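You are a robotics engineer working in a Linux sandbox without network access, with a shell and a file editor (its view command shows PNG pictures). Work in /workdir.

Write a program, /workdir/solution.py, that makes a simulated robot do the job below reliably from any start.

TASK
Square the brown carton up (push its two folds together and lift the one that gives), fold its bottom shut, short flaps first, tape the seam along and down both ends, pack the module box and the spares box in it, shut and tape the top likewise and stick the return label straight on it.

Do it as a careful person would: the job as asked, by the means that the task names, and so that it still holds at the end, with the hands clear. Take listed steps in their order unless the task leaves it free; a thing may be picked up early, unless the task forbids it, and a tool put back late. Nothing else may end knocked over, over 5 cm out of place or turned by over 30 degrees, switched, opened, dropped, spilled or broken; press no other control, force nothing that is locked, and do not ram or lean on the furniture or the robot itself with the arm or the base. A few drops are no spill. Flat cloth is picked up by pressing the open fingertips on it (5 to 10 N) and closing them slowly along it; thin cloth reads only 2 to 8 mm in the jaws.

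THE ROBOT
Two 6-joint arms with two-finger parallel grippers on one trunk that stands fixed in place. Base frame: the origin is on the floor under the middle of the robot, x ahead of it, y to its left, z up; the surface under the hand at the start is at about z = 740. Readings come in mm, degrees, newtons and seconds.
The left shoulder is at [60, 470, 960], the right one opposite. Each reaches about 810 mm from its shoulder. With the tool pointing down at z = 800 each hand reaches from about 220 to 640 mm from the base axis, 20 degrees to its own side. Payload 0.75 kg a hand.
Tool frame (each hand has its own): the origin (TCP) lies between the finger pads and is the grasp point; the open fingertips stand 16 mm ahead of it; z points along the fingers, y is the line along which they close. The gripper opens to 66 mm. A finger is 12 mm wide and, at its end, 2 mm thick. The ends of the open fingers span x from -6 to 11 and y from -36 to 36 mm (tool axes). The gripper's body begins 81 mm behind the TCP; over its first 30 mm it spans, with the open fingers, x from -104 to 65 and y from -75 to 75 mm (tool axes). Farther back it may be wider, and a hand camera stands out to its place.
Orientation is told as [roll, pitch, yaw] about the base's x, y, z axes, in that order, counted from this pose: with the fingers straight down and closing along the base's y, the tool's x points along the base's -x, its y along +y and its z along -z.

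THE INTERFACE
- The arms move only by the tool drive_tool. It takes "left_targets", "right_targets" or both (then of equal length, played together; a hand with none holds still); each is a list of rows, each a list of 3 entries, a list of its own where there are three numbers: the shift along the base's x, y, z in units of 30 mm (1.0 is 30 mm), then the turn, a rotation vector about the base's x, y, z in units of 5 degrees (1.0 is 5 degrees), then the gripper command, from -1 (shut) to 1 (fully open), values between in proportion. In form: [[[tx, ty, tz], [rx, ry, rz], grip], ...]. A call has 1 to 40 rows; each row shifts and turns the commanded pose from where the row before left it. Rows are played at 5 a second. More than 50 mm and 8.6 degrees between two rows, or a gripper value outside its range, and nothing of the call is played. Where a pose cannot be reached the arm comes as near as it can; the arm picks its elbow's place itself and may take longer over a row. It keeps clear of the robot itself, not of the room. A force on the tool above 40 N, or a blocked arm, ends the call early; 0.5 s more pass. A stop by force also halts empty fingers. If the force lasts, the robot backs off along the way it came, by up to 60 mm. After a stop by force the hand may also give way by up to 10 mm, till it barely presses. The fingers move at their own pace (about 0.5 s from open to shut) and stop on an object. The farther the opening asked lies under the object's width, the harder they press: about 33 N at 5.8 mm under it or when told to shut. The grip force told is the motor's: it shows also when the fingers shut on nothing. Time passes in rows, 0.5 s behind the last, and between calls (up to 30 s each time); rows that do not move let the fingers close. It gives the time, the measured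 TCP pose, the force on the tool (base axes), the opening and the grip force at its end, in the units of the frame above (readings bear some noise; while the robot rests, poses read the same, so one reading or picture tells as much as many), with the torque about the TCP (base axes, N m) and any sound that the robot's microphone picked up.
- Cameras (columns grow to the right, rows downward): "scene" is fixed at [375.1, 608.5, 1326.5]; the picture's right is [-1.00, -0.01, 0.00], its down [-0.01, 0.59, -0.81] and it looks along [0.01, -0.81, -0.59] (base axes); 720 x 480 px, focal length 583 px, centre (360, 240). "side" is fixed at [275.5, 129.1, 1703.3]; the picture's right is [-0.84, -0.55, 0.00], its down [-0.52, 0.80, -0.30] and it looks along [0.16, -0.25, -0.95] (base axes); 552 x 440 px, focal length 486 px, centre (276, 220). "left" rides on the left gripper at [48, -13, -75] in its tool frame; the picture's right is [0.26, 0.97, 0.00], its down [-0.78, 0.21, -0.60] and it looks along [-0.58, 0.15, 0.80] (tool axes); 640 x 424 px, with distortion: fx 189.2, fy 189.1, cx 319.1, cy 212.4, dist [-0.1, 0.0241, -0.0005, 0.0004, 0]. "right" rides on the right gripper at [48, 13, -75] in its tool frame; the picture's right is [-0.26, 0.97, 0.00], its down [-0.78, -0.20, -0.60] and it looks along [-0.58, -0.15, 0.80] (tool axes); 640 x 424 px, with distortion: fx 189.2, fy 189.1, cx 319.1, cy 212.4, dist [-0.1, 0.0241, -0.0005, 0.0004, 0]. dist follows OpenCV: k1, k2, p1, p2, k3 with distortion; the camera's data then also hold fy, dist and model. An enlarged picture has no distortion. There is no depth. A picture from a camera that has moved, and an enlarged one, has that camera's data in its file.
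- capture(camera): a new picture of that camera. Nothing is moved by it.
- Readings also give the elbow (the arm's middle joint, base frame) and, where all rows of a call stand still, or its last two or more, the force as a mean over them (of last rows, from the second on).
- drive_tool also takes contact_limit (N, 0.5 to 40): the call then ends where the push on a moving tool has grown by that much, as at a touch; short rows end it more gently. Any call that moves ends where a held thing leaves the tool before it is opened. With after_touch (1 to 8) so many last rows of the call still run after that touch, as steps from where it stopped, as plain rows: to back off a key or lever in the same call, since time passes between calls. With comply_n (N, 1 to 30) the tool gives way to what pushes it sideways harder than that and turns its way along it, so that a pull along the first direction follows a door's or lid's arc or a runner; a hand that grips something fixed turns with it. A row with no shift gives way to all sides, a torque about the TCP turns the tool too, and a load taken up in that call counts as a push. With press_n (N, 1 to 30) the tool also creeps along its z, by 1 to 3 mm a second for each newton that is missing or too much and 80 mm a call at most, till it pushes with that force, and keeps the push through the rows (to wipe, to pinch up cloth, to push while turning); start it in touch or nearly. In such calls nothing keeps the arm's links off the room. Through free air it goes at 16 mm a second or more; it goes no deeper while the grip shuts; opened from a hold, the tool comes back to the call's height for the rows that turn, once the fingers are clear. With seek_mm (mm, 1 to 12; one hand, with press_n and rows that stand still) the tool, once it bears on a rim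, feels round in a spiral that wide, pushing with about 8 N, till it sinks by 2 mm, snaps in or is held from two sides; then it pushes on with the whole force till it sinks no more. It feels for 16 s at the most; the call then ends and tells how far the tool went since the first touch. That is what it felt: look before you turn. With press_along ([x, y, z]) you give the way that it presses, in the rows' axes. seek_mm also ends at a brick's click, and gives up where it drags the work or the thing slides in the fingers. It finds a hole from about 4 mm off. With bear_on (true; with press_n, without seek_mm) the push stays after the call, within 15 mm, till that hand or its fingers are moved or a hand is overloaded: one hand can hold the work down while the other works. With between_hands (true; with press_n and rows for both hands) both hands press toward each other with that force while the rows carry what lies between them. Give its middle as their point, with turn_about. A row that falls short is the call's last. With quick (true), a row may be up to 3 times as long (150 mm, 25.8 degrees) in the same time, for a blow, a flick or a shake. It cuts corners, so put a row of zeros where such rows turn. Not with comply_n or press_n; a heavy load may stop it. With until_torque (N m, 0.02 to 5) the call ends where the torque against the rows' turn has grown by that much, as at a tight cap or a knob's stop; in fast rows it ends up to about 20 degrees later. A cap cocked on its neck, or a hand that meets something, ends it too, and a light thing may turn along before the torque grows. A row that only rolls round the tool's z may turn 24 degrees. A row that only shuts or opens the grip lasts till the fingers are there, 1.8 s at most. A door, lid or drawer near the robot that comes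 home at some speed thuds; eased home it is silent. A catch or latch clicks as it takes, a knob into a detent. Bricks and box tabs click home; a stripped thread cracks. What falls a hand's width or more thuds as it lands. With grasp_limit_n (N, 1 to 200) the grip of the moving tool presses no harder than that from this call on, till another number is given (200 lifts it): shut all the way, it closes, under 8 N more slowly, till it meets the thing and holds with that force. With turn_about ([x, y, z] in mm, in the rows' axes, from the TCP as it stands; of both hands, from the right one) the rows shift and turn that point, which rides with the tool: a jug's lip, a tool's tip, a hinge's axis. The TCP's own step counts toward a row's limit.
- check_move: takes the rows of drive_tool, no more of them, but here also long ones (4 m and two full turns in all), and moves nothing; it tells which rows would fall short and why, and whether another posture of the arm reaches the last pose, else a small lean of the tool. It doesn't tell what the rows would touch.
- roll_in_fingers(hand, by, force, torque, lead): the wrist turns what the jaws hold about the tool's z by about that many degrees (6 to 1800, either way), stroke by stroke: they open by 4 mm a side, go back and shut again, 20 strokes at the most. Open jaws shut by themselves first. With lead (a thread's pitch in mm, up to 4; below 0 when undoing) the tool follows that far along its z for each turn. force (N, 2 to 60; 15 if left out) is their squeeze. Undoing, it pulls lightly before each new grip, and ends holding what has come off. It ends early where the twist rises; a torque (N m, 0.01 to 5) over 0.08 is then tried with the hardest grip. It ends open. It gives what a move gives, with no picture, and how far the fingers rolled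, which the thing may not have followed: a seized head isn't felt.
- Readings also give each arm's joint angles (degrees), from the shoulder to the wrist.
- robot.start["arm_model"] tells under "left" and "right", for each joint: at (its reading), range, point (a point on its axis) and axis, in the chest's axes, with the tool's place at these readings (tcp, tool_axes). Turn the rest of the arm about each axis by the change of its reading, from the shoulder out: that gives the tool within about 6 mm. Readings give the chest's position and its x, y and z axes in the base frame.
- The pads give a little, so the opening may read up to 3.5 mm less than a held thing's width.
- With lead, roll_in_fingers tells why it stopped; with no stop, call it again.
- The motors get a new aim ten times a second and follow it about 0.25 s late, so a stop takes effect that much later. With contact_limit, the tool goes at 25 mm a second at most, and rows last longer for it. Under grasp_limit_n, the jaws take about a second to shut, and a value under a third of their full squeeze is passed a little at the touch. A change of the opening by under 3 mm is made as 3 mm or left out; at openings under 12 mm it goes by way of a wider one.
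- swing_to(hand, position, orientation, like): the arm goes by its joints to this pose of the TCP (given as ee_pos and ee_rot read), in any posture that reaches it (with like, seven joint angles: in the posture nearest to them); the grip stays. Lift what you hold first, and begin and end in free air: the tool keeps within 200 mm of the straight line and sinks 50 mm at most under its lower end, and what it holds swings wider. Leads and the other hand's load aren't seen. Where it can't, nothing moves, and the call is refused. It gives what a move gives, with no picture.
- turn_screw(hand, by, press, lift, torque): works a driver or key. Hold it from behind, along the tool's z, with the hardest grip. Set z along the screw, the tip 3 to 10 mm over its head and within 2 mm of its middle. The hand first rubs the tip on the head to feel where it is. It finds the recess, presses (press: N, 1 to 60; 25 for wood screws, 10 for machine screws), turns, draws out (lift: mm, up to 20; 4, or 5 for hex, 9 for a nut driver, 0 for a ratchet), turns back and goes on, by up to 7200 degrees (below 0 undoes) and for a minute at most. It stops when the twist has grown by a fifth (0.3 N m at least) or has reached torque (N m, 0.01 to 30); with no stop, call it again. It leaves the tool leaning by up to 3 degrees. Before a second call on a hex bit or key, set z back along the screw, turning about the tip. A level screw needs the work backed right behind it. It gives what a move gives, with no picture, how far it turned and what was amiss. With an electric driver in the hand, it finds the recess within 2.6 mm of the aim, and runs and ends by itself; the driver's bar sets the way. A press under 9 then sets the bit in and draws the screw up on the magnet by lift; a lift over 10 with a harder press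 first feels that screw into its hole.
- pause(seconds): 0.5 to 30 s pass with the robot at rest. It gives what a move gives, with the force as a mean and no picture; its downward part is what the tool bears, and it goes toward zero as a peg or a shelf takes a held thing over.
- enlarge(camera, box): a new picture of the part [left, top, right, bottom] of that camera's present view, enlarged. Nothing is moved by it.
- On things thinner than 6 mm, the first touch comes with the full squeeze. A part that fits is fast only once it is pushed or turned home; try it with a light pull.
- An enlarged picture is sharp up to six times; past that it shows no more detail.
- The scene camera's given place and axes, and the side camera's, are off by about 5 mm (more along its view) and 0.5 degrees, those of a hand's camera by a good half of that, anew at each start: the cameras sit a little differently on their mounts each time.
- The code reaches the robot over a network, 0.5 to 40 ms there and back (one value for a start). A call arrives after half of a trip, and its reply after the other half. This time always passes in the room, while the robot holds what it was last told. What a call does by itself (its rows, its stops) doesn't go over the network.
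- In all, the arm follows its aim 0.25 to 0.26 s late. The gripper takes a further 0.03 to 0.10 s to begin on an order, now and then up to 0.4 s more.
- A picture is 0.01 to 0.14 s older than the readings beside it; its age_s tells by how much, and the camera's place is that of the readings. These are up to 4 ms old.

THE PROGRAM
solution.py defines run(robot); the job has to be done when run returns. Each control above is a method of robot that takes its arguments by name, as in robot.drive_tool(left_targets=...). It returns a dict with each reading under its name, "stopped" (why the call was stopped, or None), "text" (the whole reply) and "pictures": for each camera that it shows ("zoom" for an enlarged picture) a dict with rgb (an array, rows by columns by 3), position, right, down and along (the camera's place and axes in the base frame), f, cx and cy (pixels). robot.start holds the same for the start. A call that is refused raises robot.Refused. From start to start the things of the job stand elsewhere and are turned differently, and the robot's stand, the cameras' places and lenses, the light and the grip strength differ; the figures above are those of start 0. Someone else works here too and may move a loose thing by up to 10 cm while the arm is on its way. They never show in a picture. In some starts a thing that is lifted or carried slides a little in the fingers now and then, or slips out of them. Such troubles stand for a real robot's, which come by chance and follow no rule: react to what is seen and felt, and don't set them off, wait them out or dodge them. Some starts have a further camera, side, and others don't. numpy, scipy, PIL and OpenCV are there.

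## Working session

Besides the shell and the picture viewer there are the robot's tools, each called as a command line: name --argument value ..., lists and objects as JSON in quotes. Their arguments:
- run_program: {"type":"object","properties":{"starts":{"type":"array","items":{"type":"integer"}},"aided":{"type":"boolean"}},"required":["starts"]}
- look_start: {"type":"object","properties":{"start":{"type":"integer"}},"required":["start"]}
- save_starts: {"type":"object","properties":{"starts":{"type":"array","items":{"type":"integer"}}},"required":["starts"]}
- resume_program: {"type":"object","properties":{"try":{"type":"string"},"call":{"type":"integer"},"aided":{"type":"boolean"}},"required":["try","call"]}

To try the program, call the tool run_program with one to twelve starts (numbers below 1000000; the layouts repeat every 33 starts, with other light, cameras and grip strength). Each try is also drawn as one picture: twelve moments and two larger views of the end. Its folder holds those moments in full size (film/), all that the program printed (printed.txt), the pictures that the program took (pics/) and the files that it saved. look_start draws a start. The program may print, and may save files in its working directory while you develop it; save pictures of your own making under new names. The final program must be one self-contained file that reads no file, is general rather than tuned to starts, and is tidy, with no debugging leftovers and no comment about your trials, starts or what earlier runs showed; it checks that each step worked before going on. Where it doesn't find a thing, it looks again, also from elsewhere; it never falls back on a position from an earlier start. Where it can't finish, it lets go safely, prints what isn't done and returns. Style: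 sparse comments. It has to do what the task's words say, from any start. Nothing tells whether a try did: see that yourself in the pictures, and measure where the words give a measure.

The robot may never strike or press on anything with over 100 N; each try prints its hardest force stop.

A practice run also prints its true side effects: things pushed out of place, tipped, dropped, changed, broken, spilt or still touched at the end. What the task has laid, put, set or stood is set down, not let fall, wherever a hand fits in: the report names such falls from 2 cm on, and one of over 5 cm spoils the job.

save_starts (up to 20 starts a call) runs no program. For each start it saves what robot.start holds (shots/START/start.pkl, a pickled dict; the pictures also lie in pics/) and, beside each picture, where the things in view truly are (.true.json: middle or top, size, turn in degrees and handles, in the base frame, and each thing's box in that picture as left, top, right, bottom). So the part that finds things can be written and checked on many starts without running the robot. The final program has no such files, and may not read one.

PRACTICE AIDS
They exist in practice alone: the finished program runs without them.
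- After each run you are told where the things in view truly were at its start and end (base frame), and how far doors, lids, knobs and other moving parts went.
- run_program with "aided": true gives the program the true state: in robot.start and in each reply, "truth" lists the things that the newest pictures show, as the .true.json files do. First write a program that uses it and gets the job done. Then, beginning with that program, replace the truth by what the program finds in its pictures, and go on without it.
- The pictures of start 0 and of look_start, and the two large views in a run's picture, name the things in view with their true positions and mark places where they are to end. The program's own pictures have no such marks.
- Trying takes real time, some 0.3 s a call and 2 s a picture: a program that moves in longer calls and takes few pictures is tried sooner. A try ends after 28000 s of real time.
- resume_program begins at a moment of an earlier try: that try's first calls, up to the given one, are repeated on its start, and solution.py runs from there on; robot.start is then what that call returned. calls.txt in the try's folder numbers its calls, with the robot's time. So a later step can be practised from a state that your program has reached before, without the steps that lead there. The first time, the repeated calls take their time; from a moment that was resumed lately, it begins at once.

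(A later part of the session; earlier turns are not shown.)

```bash
cd /workdir/src; cat base.py
```

```text
"""Erects, packs, tapes and labels a carton with two arms. Lengths are in mm, angles in degrees, forces in N."""
import cv2
import numpy as np
from scipy.spatial.transform import Rotation

A = np.array
EX, EY, EZ = np.eye(3)
HANDS = ('left', 'right')
BENCH = 740.0
DOWN = np.diag([-1.0, 1.0, -1.0])


class Trouble(Exception):
    """A step did not work."""


# ---------------------------------------------------------------- geometry

def sd(a): return np.sin(np.radians(a))
def cd(a): return np.cos(np.radians(a))
def norm(v): return np.linalg.norm(v, axis=-1)
def unit(v): return A(v, float) / norm(v)
def wrap(a, period=360.0): return (a + period / 2) % period - period / 2
def rv(v): return Rotation.from_rotvec(np.radians(v)).as_matrix()
def vr(R): return np.degrees(Rotation.from_matrix(R).as_rotvec())
def rx(a): return A([[1, 0, 0], [0, cd(a), -sd(a)], [0, sd(a), cd(a)]])
def ry(a): return A([[cd(a), 0, sd(a)], [0, 1, 0], [-sd(a), 0, cd(a)]])
def rz(a): return A([[cd(a), -sd(a), 0], [sd(a), cd(a), 0], [0, 0, 1]])
def axes(z, y): return np.column_stack([np.cross(y, z), y, z])


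def tf(p=(0, 0, 0), R=None):
    T = np.eye(4)
    T[:3, 3] = p
    if R is not None:
        T[:3, :3] = R
    return T


def inv(T): return tf(-T[:3, :3].T @ T[:3, 3], T[:3, :3].T)
def at(T, p): return np.asarray(p, float) @ T[:3, :3].T + T[:3, 3]
def up(T, z): return tf([0, 0, z]) @ T
def back(T, d): return T @ tf([0, 0, -d])
def tip(T): return at(T, [0, 0, 16])
def nudge(T, x): return T @ tf(x[:3], rv(x[3:6]))
def place(x, z=BENCH): return tf([x[0], x[1], z], rz(x[2]))
def yaw_of(T): return np.degrees(np.arctan2(T[1, 0], T[0, 0]))
def turn_between(T0, T1): return vr(T1[:3, :3] @ T0[:3, :3].T)


def blend(T0, T1, s):
    return tf(T0[:3, 3] + s * (T1[:3, 3] - T0[:3, 3]), rv(s * turn_between(T0, T1)) @ T0[:3, :3])


def tool(p, head, tilt=0.0, roll=0.0):
    """Fingertips at p, leaning by `tilt` so that they point toward `head`; `roll` turns about the fingers."""
    R = rz(head) @ ry(-tilt) @ rz(roll) @ DOWN
    return tf(A(p, float) - 16 * R[:, 2], R)


def eye(p, dist, head, tilt, roll=0.0):
    """The tool pose whose camera sees p clear of the fingers, from that distance and direction."""
    R = rz(head) @ ry(-tilt) @ rz(roll) @ DOWN
    S = R @ ry(10)
    return tf(A(p, float) - dist * R[:, 2] - S @ [48, 0, -75], S)


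# ---------------------------------------------------------------- kinematics

SHOULDER = {'left': A([60.0, 470, 960]), 'right': A([60.0, -470, 960])}
SIGN = {'left': -1, 'right': 1}
UPPER, FORE, HAND, BEND = np.hypot(300, 60), 300.0, 200.0, np.degrees(np.arctan2(60, 300))
LIMITS = A([[-175, -104, 2, -175, -105, -175], [175, 70, 178, 175, 126, 175]], float)
STIFF = np.radians([77, 265, 227, 45, 55, 20])
FRICTION = A([0.13, 0.65, 0.4, 0.18, 0.13, 0.17])


def chain(h, q):
    """The tool's pose, and a point and the direction of each joint's axis."""
    s = SIGN[h]
    R0 = rz(s * q[0])
    elbow = SHOULDER[h] + R0 @ ry(q[1]) @ [60, 0, 300]
    R2 = R0 @ ry(q[1] + q[2])
    w = elbow + FORE * R2[:, 2]
    R3 = R2 @ rz(s * q[3])
    R = R3 @ ry(q[4]) @ rz(s * q[5])
    return (tf(w + HAND * R[:, 2], R), A([SHOULDER[h], SHOULDER[h], elbow, w, w, w]),
            A([s * EZ, R0[:, 1], R0[:, 1], s * R2[:, 2], R3[:, 1], s * R[:, 2]]))


def fk(h, q): return chain(h, q)[0]


def ik(h, T, flip=False):
    s = SIGN[h]
    w = T[:3, 3] - HAND * T[:3, 2] - SHOULDER[h]
    d = norm(w)
    if not 100 < d < UPPER + FORE - 0.5:
        return None
    head, slope = np.degrees(np.arctan2([w[1], np.hypot(w[0], w[1])], [w[0], w[2]]))
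    a, b = np.degrees(np.arccos([(UPPER**2 + d**2 - FORE**2) / (2 * UPPER * d),
                                 (UPPER**2 + FORE**2 - d**2) / (2 * UPPER * FORE)]))
    M = (rz(head) @ ry(slope - a + 180 - b)).T @ T[:3, :3]
    q4, q5, q6 = np.degrees(np.arctan2([M[1, 2], np.hypot(M[0, 2], M[1, 2]), M[2, 1]], [M[0, 2], M[2, 2], -M[2, 0]]))
    if flip:
        q4, q5, q6 = wrap(q4 + 180), -q5, wrap(q6 + 180)
    return A([s * head, slope - a - BEND, 180 - b + BEND, s * q4, q5, s * q6])


def follow(h, T, q0):
    """The joint angles for T that lie nearest to q0."""
    q = ik(h, T)
    if q is None:
        return None
    both = q, q * [1, 1, 1, 1, -1, 1] + [0, 0, 0, 180, 0, 180]
    return min((q0 + wrap(c - q0) for c in both), key=lambda c: np.abs(c - q0).sum())


def dense(way, step=30.0, turn=8.0):
    out = way[:1]
    for T0, T1 in zip(way, way[1:]):
        n = int(max(norm(T1[:3, 3] - T0[:3, 3]) / step, norm(turn_between(T0, T1)) / turn)) + 1
        out += [blend(T0, T1, (i + 1) / n) for i in range(n - 1)] + [T1]
    return out


def ease(h, way):
    """How many degrees the joints have to spare along these poses, and whether the wrist is flipped for that."""
    way, best = dense(way), (-99.0, False)
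    for flip in (False, True):
        Q = [ik(h, way[0], flip)]
        for T in way:
            if Q[-1] is not None:
                Q.append(follow(h, T, Q[-1]))
        if Q[-1] is None:
            break
        Q = A(Q)
        spare = min((Q - LIMITS[0]).min(), (LIMITS[1] - Q).min(), Q[:, 2].min() - BEND - 5,
                    45 - np.abs(np.diff(Q, axis=0)).max(), 2 * np.abs(Q[:, 4]).min() - 8)
        best = max(best, (float(spare), flip))
        if spare > 10:
            break
    return best


OUTLINE = A([[x, s * y, z] for s in (-1, 1) for x, y, z in
             ((0, 36, 16), (18, 75, -78), (-18, 75, -78), (65, 30, -65), (-104, 24, -95), (-104, 24, -140),
              (35, 35, -230), (-35, 35, -230))], float)


def swing(h, q0, q1, floor):
    """Joint angles from q0 to q1: the wrist goes round the shoulder, with the whole hand above `floor`."""
    wrists = [at(fk(h, q), [0, 0, -HAND]) - SHOULDER[h] for q in (q0, q1)]
    w0, w1 = (A([norm(w[:2]), w[2]]) for w in wrists)
    n = int(max(np.abs(q1 - q0).max() / 4, norm(w1 - w0) / 25)) + 1

    def angles(s, more):
        w = w0 + s * (w1 - w0) + more
        w *= min(1, (UPPER + FORE - 1) / norm(w))
        q = q0 + s * (q1 - q0)
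        q[1:3] = ik(h, tf(SHOULDER[h] + [w[0], 0, w[1] + HAND]))[1:3]
        return q

    def lack(q):
        P = at(fk(h, q), OUTLINE)
        return np.maximum([150 - norm((P - SHOULDER[h])[:, :2]).min(), floor - P[:, 2].min()], 0)

    def rise(s, more):
        return [angles(s, more * k) for k in np.arange(0, 1, 25 / max(norm(more), 25))]

    S, more = np.linspace(0, 1, n + 1), np.zeros((n + 1, 2))
    for _ in range(3):
        more += [lack(angles(s, m)) for s, m in zip(S, more)]
    return A(rise(0, more[0]) + [angles(s, m) for s, m in zip(S, more)] + rise(1, more[-1])[::-1])


def lead(h, q, push=np.zeros(3), point=(0, 0, 16), load=(0, (0, 0, 0))):
    """How far the soft joints must be aimed ahead to bear the arm, a load and a push at a point of the tool."""
    T, P, ax = chain(h, q)

    def torque(p, force, n=6):
        return (ax * np.cross(p - P, force)).sum(1) * (np.arange(6) < n) / 1000

    return (torque(P[2], 5.5 * EZ, 2) + torque(P[3], 7 * EZ, 3) + torque(at(T, point), push)
            + torque(at(T, load[1]), load[0] * EZ)) / STIFF
```

```bash
cd /workdir/src; cat arm.py view.py hook.py t_sv.py
```

```text
# ---------------------------------------------------------------- moving the arms

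class Dropped(Trouble):
    """A held thing left the fingers."""


class Arm:
    """One arm. `goal` is where the tool should truly be, `aim` is what the motors were told for that."""

    def __init__(self, side, reply):
        self.side, self.reply = side, reply
        self.offset, self.mount = np.zeros(6), np.zeros(6)
        self.bias, self.trim, self.way = np.zeros(6), np.zeros(6), np.zeros(6)
        self.push, self.point, self.load = np.zeros(3), A([0, 0, 16.0]), (0, np.zeros(3))
        self.grip, self.adrift = 1.0, False
        self.q = self.joints()
        self.goal = self.pose()
        self.aim = tf(self.goal[:3, 3] + [1, 0, 7.5], DOWN)

    def read(self):
        R = Rotation.from_euler('xyz', self.reply[self.side + '_ee_rot'], degrees=True).as_matrix()
        return tf(self.reply[self.side + '_ee_pos'], R @ DOWN)

    def joints(self):
        rough = np.delete(A(self.reply[self.side + '_joint angles'], float), 2)
        q = follow(self.side, self.read(), rough)
        return q if q is not None and np.abs(q - rough).max() < 0.5 else rough

    def pose(self): return fk(self.side, self.joints() + self.offset)
    def width(self): return self.reply[self.side + '_gripper_width']
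    def miss(self): return tip(self.pose()) - tip(self.goal)

    def angles(self, T):
        q = follow(self.side, T, self.q)
        if q is None:
            raise Trouble(f'the {self.side} arm does not reach that far')
        return q

    def calibrate(self, offset, mount):
        self.q = self.q + offset - self.offset
        self.offset, self.mount, self.goal = offset, mount, fk(self.side, self.q)

    def aim_for(self, q):
        ahead = lead(self.side, q, self.push, self.point, self.load) + FRICTION * self.way + self.bias + self.trim
        return fk(self.side, q - self.offset + ahead)

    def advance(self, T, push):
        q = self.angles(T)
        if min((q - LIMITS[0]).min(), (LIMITS[1] - q).min()) < 1 or np.abs(q - self.q).max() > 40:
            raise Trouble(f'the {self.side} arm is at the end of a joint')
        self.way = np.clip(self.way + (q - self.q) / 0.2, -1, 1)
        self.q, self.goal, self.push = q, T, push
        return self.aim_for(q)

    def restart(self):
        """Carry on from where a stopped call has left the arm."""
        self.q = self.joints() + self.offset
        self.goal, self.push, self.way, self.trim = self.pose(), np.zeros(3), np.zeros(6), np.zeros(6)
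        self.aim, self.adrift = self.aim_for(self.q), True

    def correct(self, gain):
        """Learn from the miss at rest in free air; returns what is left of it, joint by joint."""
        e = self.angles(self.goal) - follow(self.side, self.pose(), self.q)
        if self.adrift:
            self.aim, self.adrift = fk(self.side, self.angles(self.aim) - e), False
            return 0 * e
        if abs(self.q[4]) > 20:
            self.bias += gain * np.clip(e, -1, 1)
        return e


class Arms:
    def __init__(self, robot):
        self.robot, self.reply = robot, robot.start
        self.arm = {h: Arm(h, robot.start) for h in HANDS}
        self.left, self.right = self.arm['left'], self.arm['right']

    def call(self, name, **args):
        try:
            reply = getattr(self.robot, name)(**args)
        except self.robot.Refused as why:
            raise Trouble(f'{name} was refused: {why}')
        if 'left_ee_pos' in reply:
            self.reply = self.left.reply = self.right.reply = reply
        return reply

    def go(self, left=None, right=None, gl=None, gr=None, fl=None, fr=None, step=30.0, turn=6.0, rows=1, hold=0, **more):
        """Move through the poses given for each hand, with grips gl, gr, while the pushes change to fl, fr."""
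        ways, pushes = {}, {}
        for arm, way, grip, push in zip((self.left, self.right), (left, right), (gl, gr), (fl, fr)):
            if way is not None or grip is not None or push is not None:
                ways[arm] = [arm.goal] + (way if isinstance(way, list) else [arm.goal if way is None else way])
                pushes[arm] = arm.push, arm.push if push is None else A(push, float)
                arm.grip = arm.grip if grip is None else grip
        poses = []
        for i in range(max(map(len, ways.values())) - 1):
            legs = {arm: (way[min(i, len(way) - 1)], way[min(i + 1, len(way) - 1)]) for arm, way in ways.items()}
            n = max(max(rows, norm(b[:3, 3] - a[:3, 3]) / step, norm(turn_between(a, b)) / turn) for a, b in legs.values())
            n = int(np.ceil(n - 1e-6))
            poses += [{arm: blend(a, b, (j + 1) / n) for arm, (a, b) in legs.items()} for j in range(n)]
        steps = [{arm: (T, pushes[arm][0] + (pushes[arm][1] - pushes[arm][0]) * (i + 1) / len(poses))
                  for arm, T in row.items()} for i, row in enumerate(poses)]
        try:
            played = [r for row in steps + steps[-1:] * hold for r in self.rows(row)]
        except Trouble:
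            for arm in ways:
                arm.restart()
            raise
        for i in range(0, len(played), 40):
            targets = {arm.side + '_targets': [row[arm] for row in played[i:i + 40]] for arm in ways}
            self.check(self.call('drive_tool', **targets, **more), ways)

    @staticmethod
    def rows(row):
        moves = {}
        for arm, (T, push) in row.items():
            aim = arm.advance(T, push)
            moves[arm], arm.aim = (aim[:3, 3] - arm.aim[:3, 3], turn_between(arm.aim, aim)), aim
        n = int(max(max(norm(d) / 49, norm(r) / 8.4) for d, r in moves.values())) + 1
        return [{arm: [(d / 30 / n).tolist(), (r / 5 / n).tolist(), float(arm.grip)] for arm, (d, r) in moves.items()}] * n

    @staticmethod
    def check(reply, arms):
        short = 'out of reach' in reply['text']
        if reply['stopped'] or short:
            far = max(norm(arm.miss()) for arm in arms) > 12
            for arm in arms:
                arm.restart()
            if reply['stopped']:
                raise (Dropped if 'left the tool' in reply['stopped'] else Trouble)(reply['stopped'])
            if far:
                raise Trouble('an arm fell short of its goal')
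        for arm in arms:
            arm.q = follow(arm.side, arm.goal, arm.joints() + arm.offset)

    def move(self, h, way=None, grip=None, push=None, **more):
        self.go(**{h: way, 'g' + h[0]: grip, 'f' + h[0]: push}, **more)

    def hop(self, arm, q):
        """A short move by the joints, for where the wrist passes its singular posture."""
        arm.way = np.zeros(6)
        T = arm.aim_for(q)
        angles = Rotation.from_matrix(T[:3, :3] @ DOWN).as_euler('xyz', degrees=True)
        reply = self.call('swing_to', hand=arm.side, position=T[:3, 3].tolist(), orientation=angles.tolist(),
                          like=np.insert(q - arm.offset, 2, 0).tolist())
        arm.aim, arm.goal, arm.q = T, fk(arm.side, q), q
        self.check(reply, [arm])

    def enter(self, floor, **ways):
        """Go, above `floor`, to the first pose of each hand's way, in the wrist posture that suits all of it."""
        rest = {}
        for h, way in ways.items():
            arm, (spare, flip) = self.arm[h], ease(h, way)
            if spare < 1:
                raise Trouble(f'the {h} arm cannot get there')
            arm.trim = np.zeros(6)
            Q = swing(h, arm.q, ik(h, way[0], flip), floor)
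            near = np.flatnonzero(np.abs(Q[:, 4]) < 10)
            if len(near):
                i, j = near[0], min(near[-1] + 1, len(Q) - 1)
                if i:
                    self.move(h, [fk(h, q) for q in Q[:i]])
                self.hop(arm, Q[j])
                Q = Q[j:]
            rest[h] = [fk(h, q) for q in Q]
        self.go(**rest, hold=1)
        for h in ways:
            self.arm[h].correct(0.15)

    def settle(self, *hands, within=1.2):
        """Trim the aim till the hands rest on their goals."""
        for _ in range(3):
            off = [arm for arm in map(self.arm.get, hands)
                   if max(norm(arm.miss()), norm(turn_between(arm.goal, arm.pose()))) > within]
            if not off:
                return
            for arm in off:
                e = np.clip(arm.correct(0), -3, 3)
                turning = np.abs(e) > 0.12
                arm.trim += e * np.where(turning & (e * arm.way < 0), 0.5, 1)
                arm.way = np.where(turning, np.sign(e), arm.way)
            self.go(**{arm.side: arm.goal for arm in off}, hold=1)

    def look(self, h):
        return View(self.call('capture', camera=h)['pictures'][h], self.arm[h])


# ---------------------------------------------------------------- pictures

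class View:
    """A picture from a hand's camera."""

    def __init__(self, picture, arm):
        self.arm, self.q, self.rgb = arm, arm.joints(), picture['rgb']
        self.f, self.c = A([picture['f'], picture.get('fy', picture['f'])]), A([picture['cx'], picture['cy']])
        self.dist = A(picture.get('dist', np.zeros(5)), float)
        R = Rotation.from_matrix(np.column_stack([picture[k] for k in ('right', 'down', 'along')])).as_matrix()
        self.in_tool = inv(arm.read()) @ tf(picture['position'], R)
        self.T = self.pose(arm.offset, arm.mount)

    def pose(self, offset, mount):
        return fk(self.arm.side, self.q + offset) @ nudge(self.in_tool, mount)

    def project(self, X, T=None):
        T = self.T if T is None else T
        d = (np.asarray(X, float) - T[:3, 3]) @ T[:3, :3]
        x = d[..., :2] / np.maximum(d[..., 2:], 1e-3)
        k1, k2, p1, p2, k3 = self.dist
        r2, a, b = np.minimum((x**2).sum(-1, keepdims=True), 9.0), x[..., :1], x[..., 1:]
        skew = np.concatenate([2 * p1 * a * b + p2 * (r2 + 2 * a * a), p1 * (r2 + 2 * b * b) + 2 * p2 * a * b], -1)
        return (x * (1 + r2 * (k1 + r2 * (k2 + r2 * k3))) + skew * (r2 < 9)) * self.f + self.c

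    def rays(self, uv, T=None):
        T = self.T if T is None else T
        x = (np.asarray(uv, float) - self.c) / self.f
        x = cv2.undistortPointsIter(x.reshape(-1, 1, 2), np.eye(3), self.dist, None, None, (3, 30, 1e-8)).reshape(x.shape)
        return np.concatenate([x, np.ones_like(x[..., :1])], -1) @ T[:3, :3].T


# ======== development hooks
import pickle, time, traceback, base64
np.set_printoptions(suppress=True, linewidth=200)
class Dev:
    n = 0; log = []; truth = {}; now = {}; out = None; tag = ''; job = None; t0 = time.time()
def say(*a):
    if Dev.out is None: Dev.out = open('log.txt', 'w')
    t = ' '.join(map(str, a)).replace('. ', ' ').replace('.]', ']').replace('[ ', '[')
    while '  ' in t: t = t.replace('  ', ' ')
    print(f'[{Dev.n}]', t.replace('[ ', '['), file=Dev.out, flush=True)
_call = Arms.call
def call(self, name, **k):
    Dev.n += 1
    r = _call(self, name, **k)
    if r.get('pictures'):
        Dev.now = {t['name']: t for t in r.get('truth', [])}; Dev.truth.update(Dev.now)
        h = list(r['pictures'])[0]
        Dev.log.append(dict(n=Dev.n, tag=Dev.tag, h=h, r={**self.reply, **r}, cal={a.side: (a.offset, a.mount) for a in self.arm.values()}))
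    if name in ('drive_tool', 'swing_to'):
        hs = [h for h in HANDS if h + '_targets' in k or k.get('hand') == h]
        extra = [f'{a}: {b}'[:150] for a, b in r.items() if not any(w in a for w in ('_ee_', 'contact_force', 'moment', 'gripper_width', 'grip_force', 'joint', 'elbow', 'chest', 'text', 'clock', 'truth', 'pictures', 'mean force', 'so far', 'stopped in')) and b is not None]
        say('hop' if name == 'swing_to' else '', ' | '.join(f"{h[0]} {tip(self.arm[h].pose()).round()} e{self.arm[h].miss().round()} {norm(turn_between(self.arm[h].goal, self.arm[h].pose())):.0f}d F{A(r[h + '_contact_force']).round()} w{r[h + '_gripper_width']}" for h in hs), *extra)
    return r
Arms.call = call
def dump(): pickle.dump(Dev.log, open('log.pkl', 'wb'))
SURVEY = [(((400, 220), 400, -10, 10, 0), ((380, -200), 400, 20, 10, 0)),
          (((400, 120), 400, -40, 25, 80), ((400, -170), 400, 80, 30, 50)),
          (((420, 100), 400, -10, 30, -70), ((400, -170), 380, 100, 35, -70)),
          (((400, -80), 400, -90, 30, -90), ((460, -480), 360, 0, 8, 0)),
          (((400, -120), 400, -80, 35, 0), ((450, -450), 380, -10, 25, 90)),
          (((400, -80), 380, -100, 40, 110), ((400, -300), 400, 100, 30, 150)),
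          (((350, 20), 330, -50, 5, 90), ((400, -350), 380, 60, 35, 0))]
def run(robot):
    b = Arms(robot)
    try:
        for pair in SURVEY:
            b.enter(920, **{h: [eye([*p, BENCH], *r)] for h, (p, *r) in zip(HANDS, pair)})
            for h in HANDS: b.look(h)
        g = Dev.truth.get('blue tape gun')
        if g:
            Dev.tag = 'gun'
            for head, tilt in ((0, 10), (90, 45)):
                b.enter(880, right=[eye(g['centre'], 260, head, tilt)]); v = b.look('right')
            u = v.project(g['centre']); b.call('enlarge', camera='right', box=[int(u[0] - 150), max(int(u[1] - 100), 0), int(u[0] + 150), int(u[1] + 100)])
    finally: dump()
```

```bash
cd /workdir/dev; for f in geo.py job0.py job1.py gun0.py; do echo "#### $f"; cat $f; done
```

```text
#### geo.py

def sd(a): return np.sin(np.radians(a))
def cd(a): return np.cos(np.radians(a))
def grid(x, y, z, step=9.):
    g = [np.linspace(a, b, int(np.ceil((b - a) / step)) + 1) for a, b in (x, y, z)]
    P = np.stack(np.meshgrid(*g), -1).reshape(-1, 3)
    return P[((P == P.min(0)) | (P == P.max(0))).sum(1) >= 1]
BODY = np.vstack([grid((-18, 18), (-73, 73), (-110, -78), 12), grid((30, 65), (-30, 30), (-110, -65), 15), grid((-104, -18), (-24, 24), (-140, -95), 16), grid((-30, 30), (-30, 30), (-230, -110), 30)])
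def fingers(w, first=0):
    return A([[x, s * (w / 2 + t), z] for z in np.arange(16 - first, -70, -8.) for s in (-1, 1) for t in (0, 2 + 0.445 * min(16 - z, 70)) for x in (-3 - (16 - z) * .15, 9 + (16 - z) * .1)])
def gap(P, T, half):
    """Signed distance of points to a box."""
    d = np.abs(at(inv(T), P)) - half
    return np.linalg.norm(np.maximum(d, 0), axis=-1) + np.minimum(d.max(-1), 0)
def panels(C, a=90., **f):
    """Walls and flaps of the carton lying on its front wall; C is the middle of that wall's outer face."""
    out = {}
    c = [A([-100, 0, 3.5]), A([100, 0, 3.5])]; c += [c[1] + 140 * A([cd(a), 0, sd(a)]), c[0] + 140 * A([cd(a), 0, sd(a)])]
    for i, n in enumerate('frbl'):
        p, q = c[i], c[(i + 1) % 4]; u = unit(q - p); m = np.cross(u, EY); L = np.linalg.norm(q - p); H = 44 if i % 2 else 48
        W = C @ tf((p + q) / 2 - 1.75 * m, np.column_stack([u, EY, m]))
        out[n + 'w'] = (W, A([L / 2, H, 1.75]))
        for e, s in (('b', -1), ('t', 1)):
            out[n + e] = (W @ tf([0, s * H, 0], rx(s * f.get(n + e, 0))) @ tf([0, s * 36, 0]), A([L / 2 - 3, 36, 1.75]))
    return out
def worst(P, boxes):
    return min((round(float(gap(P, *v).min())), n) for n, v in boxes.items())
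#### job0.py

def see(b, C=None, tag='a'):
    b.snap(tag, 'side', centre=at(b.memo['C'] if C is None else C, [30, 0, 60]), size=260)
def true_lying(b):
    """Frame on the bench under the front wall, from whichever walls are in view."""
    see(b); t = b.now
    a = [t[n]['now'] for n in ('brown carton left wall', 'brown carton right wall') if n in t][0]
    w = t['brown carton back wall']; ey = -A(w['axis']); ey[2] = 0
    ey = unit(ey); ex = np.cross(ey, EZ)
    p = A(w['centre']) - 140 * cd(a) * ex
    if 'brown carton' in t: p = A(t['brown carton']['centre'])
    C = tf([p[0], p[1], TABLE], np.column_stack([ex, ey, EZ])); b.memo['C'] = C
    return C, a
def yaw_of(C): return np.degrees(np.arctan2(C[1, 0], C[0, 0]))
def drag(b, C, G):
    L = lambda C, z: tool(at(C, [-30, 0, z]), yaw_of(C) + 20, 30, 0)
    R = lambda C, z: tool(at(C, [170, 0, z]), yaw_of(C) + 170, 15, 0)
    b.go(left=L(C, 120), right=R(C, 120), gl=-1, gr=-1)
    b.go(left=L(C, 22), right=R(C, 25)); b.go(left=L(C, 9), right=R(C, 12), step=6)
    b.go(fl=-7 * EZ, fr=-7 * EZ, rows=2)
    way = [blend(C, G, s) for s in np.linspace(0, 1, 6)[1:]]
    b.go(left=[L(c, 9) for c in way], right=[R(c, 12) for c in way], step=12, hold=1)
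    b.go(left=L(G, 100), right=R(G, 100), fl=0 * EZ, fr=0 * EZ)
corner = lambda a: A([100 + 140 * cd(a), 3.5 + 140 * sd(a)])
def pop(b, C):
    ex = C[:3, 0]; y = yaw_of(C)
    L = lambda x, z, t=30: tool(at(C, [x, 0, z]), y, t, 90)
    R = lambda x, z, t=35: tool(at(C, [x, 0, z]), y + 180, t, -90)
    b.go(left=L(-125, 100), right=R(265, 100), gl=-1, gr=-1)
    b.go(left=L(-108, 20), right=R(255, 25)); b.settle('left', 'right')
    b.go(left=L(-108, 0), right=R(250, 8.5), step=4, hold=1)
    b.go(fl=-8 * EZ, rows=3, hold=1)
    b.go(right=R(242, 8.5), step=4, hold=1); b.settle('right', tol=0.7)
    b.go(right=R(236, 8.5), step=4, hold=1)
    b.go(fl=6 * ex - 8 * EZ, fr=-6 * ex, rows=5, hold=1)
    b.go(right=R(233, 26), step=4, hold=1)
    for f in (12, 16, 20, 23, 26, 29, 32):
        b.go(fl=f * .7 * ex - 8 * EZ, fr=-f * ex, rows=3, hold=2)
        C, a = true_lying(b)
        if a > 5: break
    def notch(a, up):
        p = corner(a) + 2 * A([cd(a / 2), sd(a / 2)])
        return R(p[0], p[1] + up, 35 + min(a, 40) * 15 / 40)
    def toward(a, f):
        d = unit(corner(a) - [-100, 3.5]); return -f * (d[0] * ex + d[1] * EZ)
    b.go(right=[notch(a, 6) for a in (15, 20)], fr=toward(20, 8), fl=5 * ex - 8 * EZ, step=8)
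    b.go(right=[notch(a, 3) for a in range(25, 71, 5)], fr=toward(60, 3), fl=2 * ex - 6 * EZ, step=10, hold=1); see(b)
    b.go(right=[tf(0.3 * (70 - a) * ex) @ notch(a, 0) for a in range(65, 19, -5)], fr=0 * EZ, fl=-6 * EZ, step=12)
    b.shift('right', 25 * ex, gr=1)
def square(b):
    C, a0 = true_lying(b); ex = C[:3, 0]; y = yaw_of(C)
    L = lambda x, z, t=30: tool(at(C, [x, 0, z]), y, t, 90)
    def vee(a, s, out=0):
        t = np.interp(a, [50, 90], [52, 35])
        u = max(a, 90 - t)
        p = corner(a) - s * A([cd(u), sd(u)]) + (3.5 + out) * A([sd(u), -cd(u)]) + 33 * A([-cd(t), sd(t)])
        return tool(at(C, [p[0], 0, p[1]]), y + 180, t, -90)
    b.go(right=[vee(a0, -10, 12), vee(a0, 22, 10)], step=10)
    xl = at(inv(C), tip(b.cmd['left']))[0]
    b.go(right=[vee(a, 22) for a in np.linspace(a0, 60, 8)], step=12)
    b.go(right=[vee(a, 24) for a in np.linspace(65, 90, 6)], left=[L(xl, 0, t) for t in np.linspace(30, 43, 6)], step=10, hold=1)
    C, a = true_lying(b)
    b.go(right=vee(90, 35), step=5); b.go(fr=-14 * EZ, rows=4, hold=1); see(b)
    b.go(left=[L(-115, 8, 43), L(-125, 20, 40), L(-170, 110, 40)], fl=0 * EZ)
def wedge(b):
    C, a = true_lying(b); ex = C[:3, 0]; y = yaw_of(C)
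    b.shift('right', 140 * cd(a) * -ex, step=3, hold=1); C, a = true_lying(b)
    def F(a, z=45):
        r = np.interp(a, [80, 120], [52, 40])
        return tool(at(C, [-101.75 + r * sd(a) - 5 * cd(a), -44 - r * cd(a) - 5 * sd(a), z]), y + np.interp(a, [0, 120], [20, 50]), 62, 0)
    b.swing('left', tf([0, 50, 40]) @ F(-10), True); b.go(left=F(-10)); b.settle('left')
    for lo, hi in ((0, 60), (70, 90), (100, 125)):
        b.go(left=[F(a) for a in np.linspace(lo, hi, 5)], step=10, hold=1); see(b)
#### job1.py

NAMES = {'brown carton': 'fw', **{f'brown carton {n} wall': n[0] + 'w' for n in ('left', 'right', 'back')},
         **{f'brown carton {n} {e} flap': n[0] + e[0] for n in ('left', 'right', 'back', 'front') for e in ('top', 'bottom')}}
def base_of(B, a): return B @ tf([-70 * cd(a), 0, -3.5 - 70 * sd(a)])
def mid_of(C, a): return C @ tf([70 * cd(a), 0, 3.5 + 70 * sd(a)])
def see(b, tag='a', cam='side', size=260):
    b.snap(tag, cam, centre=b.memo['B'][:3, 3], size=size)
def true_pose(b, B=None, **k):
    """Frame at the middle of the tube, its angle and the flaps' angles."""
    if B is not None: b.memo['B'] = B
    see(b, **k); t = {NAMES[n]: v for n, v in b.now.items() if n in NAMES}; B = b.memo['B']
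    a = ([t[n]['now'] for n in ('lw', 'rw') if n in t] + [180 - t[n]['now'] for n in ('bw',) if n in t] + [90])[0]
    f = {n: v['now'] for n, v in t.items() if n[1] != 'w'}
    pose = lambda x: tf(B[:3, 3] + x[:3], rv(x[3:]) @ B[:3, :3])
    def err(x):
        P = panels(base_of(pose(x), a), a, **f)
        return np.concatenate([P[n][0][:3, 3] - v['centre'] for n, v in t.items()] + [x * .01])
    s = least_squares(err, np.zeros(6)); B = pose(s.x); b.memo['B'] = B
    b.say('B', B[:3, 3].round(), 'X', B[:3, 0].round(2), 'Y', B[:3, 1].round(2), a, 'res', np.abs(s.fun).max().round(1))
    return B, a, f
def yaw_of(C): return np.degrees(np.arctan2(C[1, 0], C[0, 0]))
def true_lying(b):
    B, a, f = true_pose(b); C = base_of(B, a)
    return tf([C[0, 3], C[1, 3], TABLE], rz(yaw_of(C))), a
corner = lambda a: A([100 + 140 * cd(a), 3.5 + 140 * sd(a)])
def pop(b, C):
    ex = C[:3, 0]; y = yaw_of(C)
    L = lambda x, z, t=30: tool(at(C, [x, 0, z]), y, t, 90)
    R = lambda x, z, t=35: tool(at(C, [x, 0, z]), y + 180, t, -90)
    b.go(left=L(-125, 100), right=R(265, 100), gl=-1, gr=-1)
    b.go(left=L(-108, 30), right=R(255, 25)); b.settle('left', 'right')
    b.go(left=L(-108, 0), right=R(250, 8.5), step=4, hold=1)
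    b.go(fl=-8 * EZ, rows=3, hold=1)
    b.go(right=R(242, 8.5), step=4, hold=1); b.settle('right', tol=0.7)
    b.go(right=R(236, 8.5), step=4, hold=1)
    b.go(fl=6 * ex - 8 * EZ, fr=-6 * ex, rows=5, hold=1)
    b.go(right=R(233, 26), step=4, hold=1)
    for f in (12, 16, 20, 23, 26, 29, 32):
        b.go(fl=f * .7 * ex - 8 * EZ, fr=-f * ex, rows=3, hold=2)
        C, a = true_lying(b)
        if a > 5: break
    def notch(a, up):
        p = corner(a) + 2 * A([cd(a / 2), sd(a / 2)])
        return R(p[0], p[1] + up, np.interp(a, [0, 40, 80, 120], [35, 50, 50, 35]))
    def toward(a, f):
        d = unit(corner(a) - [-100, 3.5]); return -f * (d[0] * ex + d[1] * EZ)
    xl = at(inv(C), tip(b.cmd['left']))[0]
    b.go(right=[notch(a, 6) for a in (15, 20)], fr=toward(20, 8), fl=5 * ex - 8 * EZ, step=8)
    b.go(right=[notch(a, 3) for a in range(25, 61, 5)], fr=toward(60, 3), fl=2 * ex - 6 * EZ, step=10, hold=1); true_lying(b)
    b.go(right=[notch(a, 0) for a in range(65, 91, 5)], left=[L(xl, 0, t) for t in np.linspace(30, 46, 6)], fr=toward(90, 3), step=10, hold=1)
    b.go(fr=-10 * EZ, rows=3, hold=1); true_lying(b)
    b.go(left=[L(-115, 8, 46), L(-125, 40, 40), L(-230, 200, 30)], fl=0 * EZ)
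    b.go(right=[notch(a, 0) for a in range(95, 116, 5)], fr=-5 * EZ, step=10)
    b.go(right=[notch(a, 0) for a in range(120, 136, 5)], fr=-3 * EZ, step=8, hold=1); true_lying(b)
    b.go(right=[notch(a, 2) for a in range(130, 49, -5)], fr=0 * EZ, step=12)
    b.shift('right', 30 * ex + 30 * EZ); b.shift('right', 60 * EZ); true_lying(b)
def turn(b, mid, yaw, by, spot, high, y0=(0, 0), squeeze=6):
    """Take the carton between the hands by its end walls, give it a quarter turn and set it down with `mid` at spot/high."""
    def hands(p, yaw, psi, out):
        R = rz(yaw) @ rx(psi)
        return [tf(p, R) @ tool([s * (105 + out), 0, 0], 90 + 90 * s, 48, 0) for s in (-1, 1)]
    def go(way, **k):
        l, r = zip(*[hands(*w) for w in way]); b.go(left=list(l), right=list(r), **k)
    ex = rz(yaw)[:, 0]; p0 = -by / 2; mid = A(mid, float)
    up = A([spot[0], spot[1], TABLE + 160]); y1 = spot[2]; end = A([up[0], up[1], TABLE + high])
    come = [(mid + [0, 0, 90], yaw, p0, 35), (mid, yaw, p0, 30)]
    over = [(up + (1 - s) * A([mid[0] - up[0], mid[1] - up[1], 0]), yaw + s * (y1 - yaw), p0 + s * by, 4) for s in np.linspace(0, 1, 13)]
    b.enter(**dict(zip(HANDS, map(list, zip(*[hands(*w) for w in come + [(mid, yaw, p0, 0)] + over + [(end, y1, -p0, 0)]])))))
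    go(come[1:], gl=1, gr=1); b.settle(*HANDS); go([(mid, yaw, p0, 3)], step=4, hold=1); true_pose(b)
    b.go(fl=squeeze * ex, fr=-squeeze * ex, rows=4, hold=1); true_pose(b)
    ex = rz(y1)[:, 0]
    go(over[:1], step=15)
    go(over[1:], fl=squeeze * ex, fr=-squeeze * ex, hold=1)
    B = b.memo['B']; true_pose(b, tf(up, rv(by * ex) @ B[:3, :3]))
    go([(end, y1, -p0, 4)], step=10, hold=1)
    b.go(fl=0 * ex, fr=0 * ex, rows=3); go([(end, y1, -p0, 30)], step=8); go([(end + [0, 0, 110], y1, 0, 50)])
def stand(b, B, a, spot):
    """Pinch the upper wall through the bottom end and stand the tube on its top flaps."""
    edge = tf([70 * cd(a), -120, 70 * sd(a) + 1.75])
    G = lambda d, pitch=0, off=0: edge @ tf(R=rx(-pitch)) @ tf([0, d - 16, off], axes(EY, EZ))
    E = tf([spot[0], spot[1], TABLE + 120], rz(spot[2]) @ rx(-90))
    lift = lambda T, z: tf([0, 0, z]) @ T
    over = [lift(blend(B, E, s), np.interp(s, [0, .3, .7, 1], [25, 60, 45, 15])) for s in np.linspace(0, 1, 11)]
    ways = [[T @ r for T in [lift(B @ G(-20, 18, 18), 60), B @ G(-12, 18, 18), B @ G(50, 18, 18), B @ G(88)] + [T @ G(88) for T in over + [E]]] for r in (tf(), tf(R=rz(180)))]
    way = max(ways, key=lambda w: ease('right', w)[0])
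    b.enter(right=way, floor=890); b.go(right=way[1], gr=1, step=15); b.settle('right'); b.go(right=way[2:4], step=12, hold=1)
    b.go(gr=-1, rows=4); true_pose(b)
    b.load['right'] = (1.1, at(inv(way[3]), B[:3, 3]))
    b.go(right=way[4:-1], step=15, hold=1); true_pose(b, over[-1])
    b.load['right'] = (0, np.zeros(3))
    b.go(right=way[-1], step=5, hold=1); b.go(gr=-0.3, rows=4); b.shift('right', 115 * EZ, step=15)
def opening(B):
    """Frame in the upper opening of a standing carton, at the level of the long flaps' creases."""
    return tf([B[0, 3], B[1, 3], B[2, 3] + 48], rz(yaw_of(B)))
def on_short(U, s, a, r=48, tilt=32):
    """Closed fingertips on the outer face of the short flap at end s, folded in by a."""
    return U @ tool([s * (101.75 - r * sd(a) + 3.5 * cd(a)), 0, -4 + r * cd(a) + 3.5 * sd(a)], 90 + 90 * s, tilt, 90 * -s)
def on_long(U, h, s, a, x=0, r=50, tilt=35, roll=0):
    """Closed fingertips on the outer face of the long flap at side s."""
    return U @ tool([x, s * (71.75 - r * sd(a) + 5 * cd(a)), r * cd(a) + 4 * sd(a)], 90 + 90 * SG[h], tilt, roll)
def arc_at(a, r, off=3.5):
    """(inward, up) from a crease to a point over the outer face of its flap, folded in by a."""
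    return r * sd(a) - off * cd(a), r * cd(a) + off * sd(a)
up = lambda T, z: tf([0, 0, z]) @ T
def apart(Tl, Tr, wl=0, wr=66):
    from scipy.spatial import cKDTree
    return cKDTree(at(Tl, np.vstack([BODY, fingers(wl)]))).query(at(Tr, np.vstack([BODY, fingers(wr)])))[0].min()

def fold(b, U):
    ex, ey = U[:3, 0], U[:3, 1]
    def R(a, r=55):
        i, z = arc_at(a, r); return U @ tf([101.75 - i - 33, -3, z - 4 + 16], axes(-EZ, -EX))
    def L(a):
        i, z = arc_at(a, np.interp(a, [60, 105], [55, 38])); return U @ tool([-101.75 + i - 2, -38, z - 4], 0, np.interp(a, [0, 90], [35, 42]), 90)
    mid = U @ tf([0, -3, -30 + 16], axes(-EZ, -EX))
    b.go(gl=-1, gr=1); b.enter(floor=U[2, 3] + 82, left=[up(L(-15), 70), L(-15), L(105)], right=[up(R(-12), 50), R(-12), mid])
    b.say('HIT', [round(apart(L(a), T)) for a, T in ((60, R(60)), (105, R(105)), (105, mid))])
    b.go(left=L(-15), right=R(-12)); b.go(left=L(0), right=R(0), step=8)
    b.go(left=L(15), right=R(15), fl=4 * ex, fr=-4 * ex, step=5)
    b.go(left=[L(a) for a in range(30, 106, 15)], right=[R(a) for a in np.linspace(30, 108, 6)], fl=-5 * EZ, fr=-4 * EZ, step=10)
    b.go(right=mid, step=6, hold=1); B, _, _ = true_pose(b); U = opening(B)
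    def N(a, back=0): return U @ tf([0, 71.75, 0], rx(a)) @ tool([-78, 0, 45], 0, 45, 0) @ tf([0, 0, -back])
    b.go(left=[L(60), up(L(0), 45)], fl=0 * EZ, fr=-7 * EZ); b.enter(floor=U[2, 3] + 20, left=[up(N(0, 60), 10), N(0), N(25), N(50)])
    b.say('HIT', [round(apart(N(a), mid, 30)) for a in (0, 25, 50)])
    b.go(gl=0.1, rows=2); b.go(left=N(0), step=15, hold=1); b.go(gl=-1, rows=4); true_pose(b)
    b.go(left=[N(a) for a in range(5, 51, 5)], fl=-7 * EZ, hold=1); true_pose(b)
    b.go(right=up(mid, 110), fr=0 * EZ, step=15)
def fold2(b):
    z = b.memo['B'][2, 3]; B, _, _ = true_pose(b); B[2, 3] = z; U = opening(B); ex, ey = U[:3, 0], U[:3, 1]
    def F(a):
        i, z = arc_at(a, np.interp(a, [30, 90], [58, 42])); return U @ tool([10, -71.75 + i - np.interp(a, [0, 30], [7, 2]), z], 150, 25, 180)
    b.go(gr=-1); b.enter(floor=U[2, 3] + 82, right=[up(F(-15), 50), F(-15), F(90)]); b.go(right=F(-15))
    b.go(right=F(0), step=8); b.go(right=F(15), fl=-4 * ey - 7 * EZ, fr=5 * ey, step=5)
    N = lambda a: U @ tf([0, 71.75, 0], rx(a)) @ tool([-78, 0, 45], 0, 45, 0)
    b.go(right=[F(a) for a in range(30, 91, 10)], left=[N(a) for a in (50, 48, 42, 36, 30, 25, 25)], fl=0 * EZ, fr=-10 * EZ, step=8, hold=1); true_pose(b)
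    def H(a):
        i, z = arc_at(a, np.interp(a, [30, 90], [58, 38.5])); return U @ tool([-55, 71.75 - i - 33, z + 2], 0, 40, 0)
    b.say('HIT', [round(apart(H(a), F(90), 66, 0)) for a in (20, 50, 90)])
    b.go(gl=1, rows=3)
    b.go(left=H(20)); true_pose(b)
    b.go(left=[H(a) for a in range(30, 91, 10)], fl=-14 * EZ, step=8, hold=1); true_pose(b)
    b.go(right=up(b.cmd['right'], 100), fr=0 * EZ); true_pose(b)
#### gun0.py

ROLLER = A([141.5, -51, 0])
def gun_pose(p, head, lean):
    R = rz(head) @ ry(-lean) @ np.column_stack([-EZ, -EX, np.cross(-EZ, -EX)])
    return tf(A(p, float) - R @ ROLLER, R)
def gun_in_hand(b):
    if 'blue tape gun' not in b.truth: return inv(GRIP)
    t = b.truth['blue tape gun']; Ti = inv(b.pose('right'))
    c, h = at(Ti, t['centre']), at(Ti, t['handles'][0])
    G0 = inv(GRIP); d = (c - h) @ G0[:3, :3]
    a = np.degrees(np.arctan2(d[2], d[0]))
    G = tf(c, G0[:3, :3] @ ry(-a))
    b.say('in hand', round(a, 1), at(inv(G), [0, 0, 0]).round(0), 'handle miss', (at(G, [-93, -16, 0]) - h).round(1))
    return G
GRIP = tf([-44, -16, -3], ry(-43) @ rz(180) @ DOWN)
def pick_gun(b, G):
    T = G @ GRIP
    b.enter(floor=1000, right=[up(T, 120), T]); b.go(right=tf([-10, 0, 45]) @ T, gr=0.5)
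    b.settle('right')
    b.go(right=T, step=10, hold=1); b.settle('right')
    b.go(gr=-1, hold=4)
    b.load['right'] = (4.5, at(inv(T) @ G, [30, 0, 0]))
    b.shift('right', [0, 0, 150], step=15, hold=2)
    b.look('right'); b.report()
    return gun_in_hand(b)
def put_gun(b, G):
    T = G @ GRIP
    b.enter(floor=1000, right=[up(T, 150), T]); b.go(right=up(T, 35))
    b.load['right'] = (0, np.zeros(3)); b.point['right'] = A([0, 0, 16.])
    b.go(right=up(T, 1), step=5, hold=1); b.go(gr=0.5, rows=4); b.go(right=[tf([-10, 0, 45]) @ T, up(T, 150)], step=15)
```

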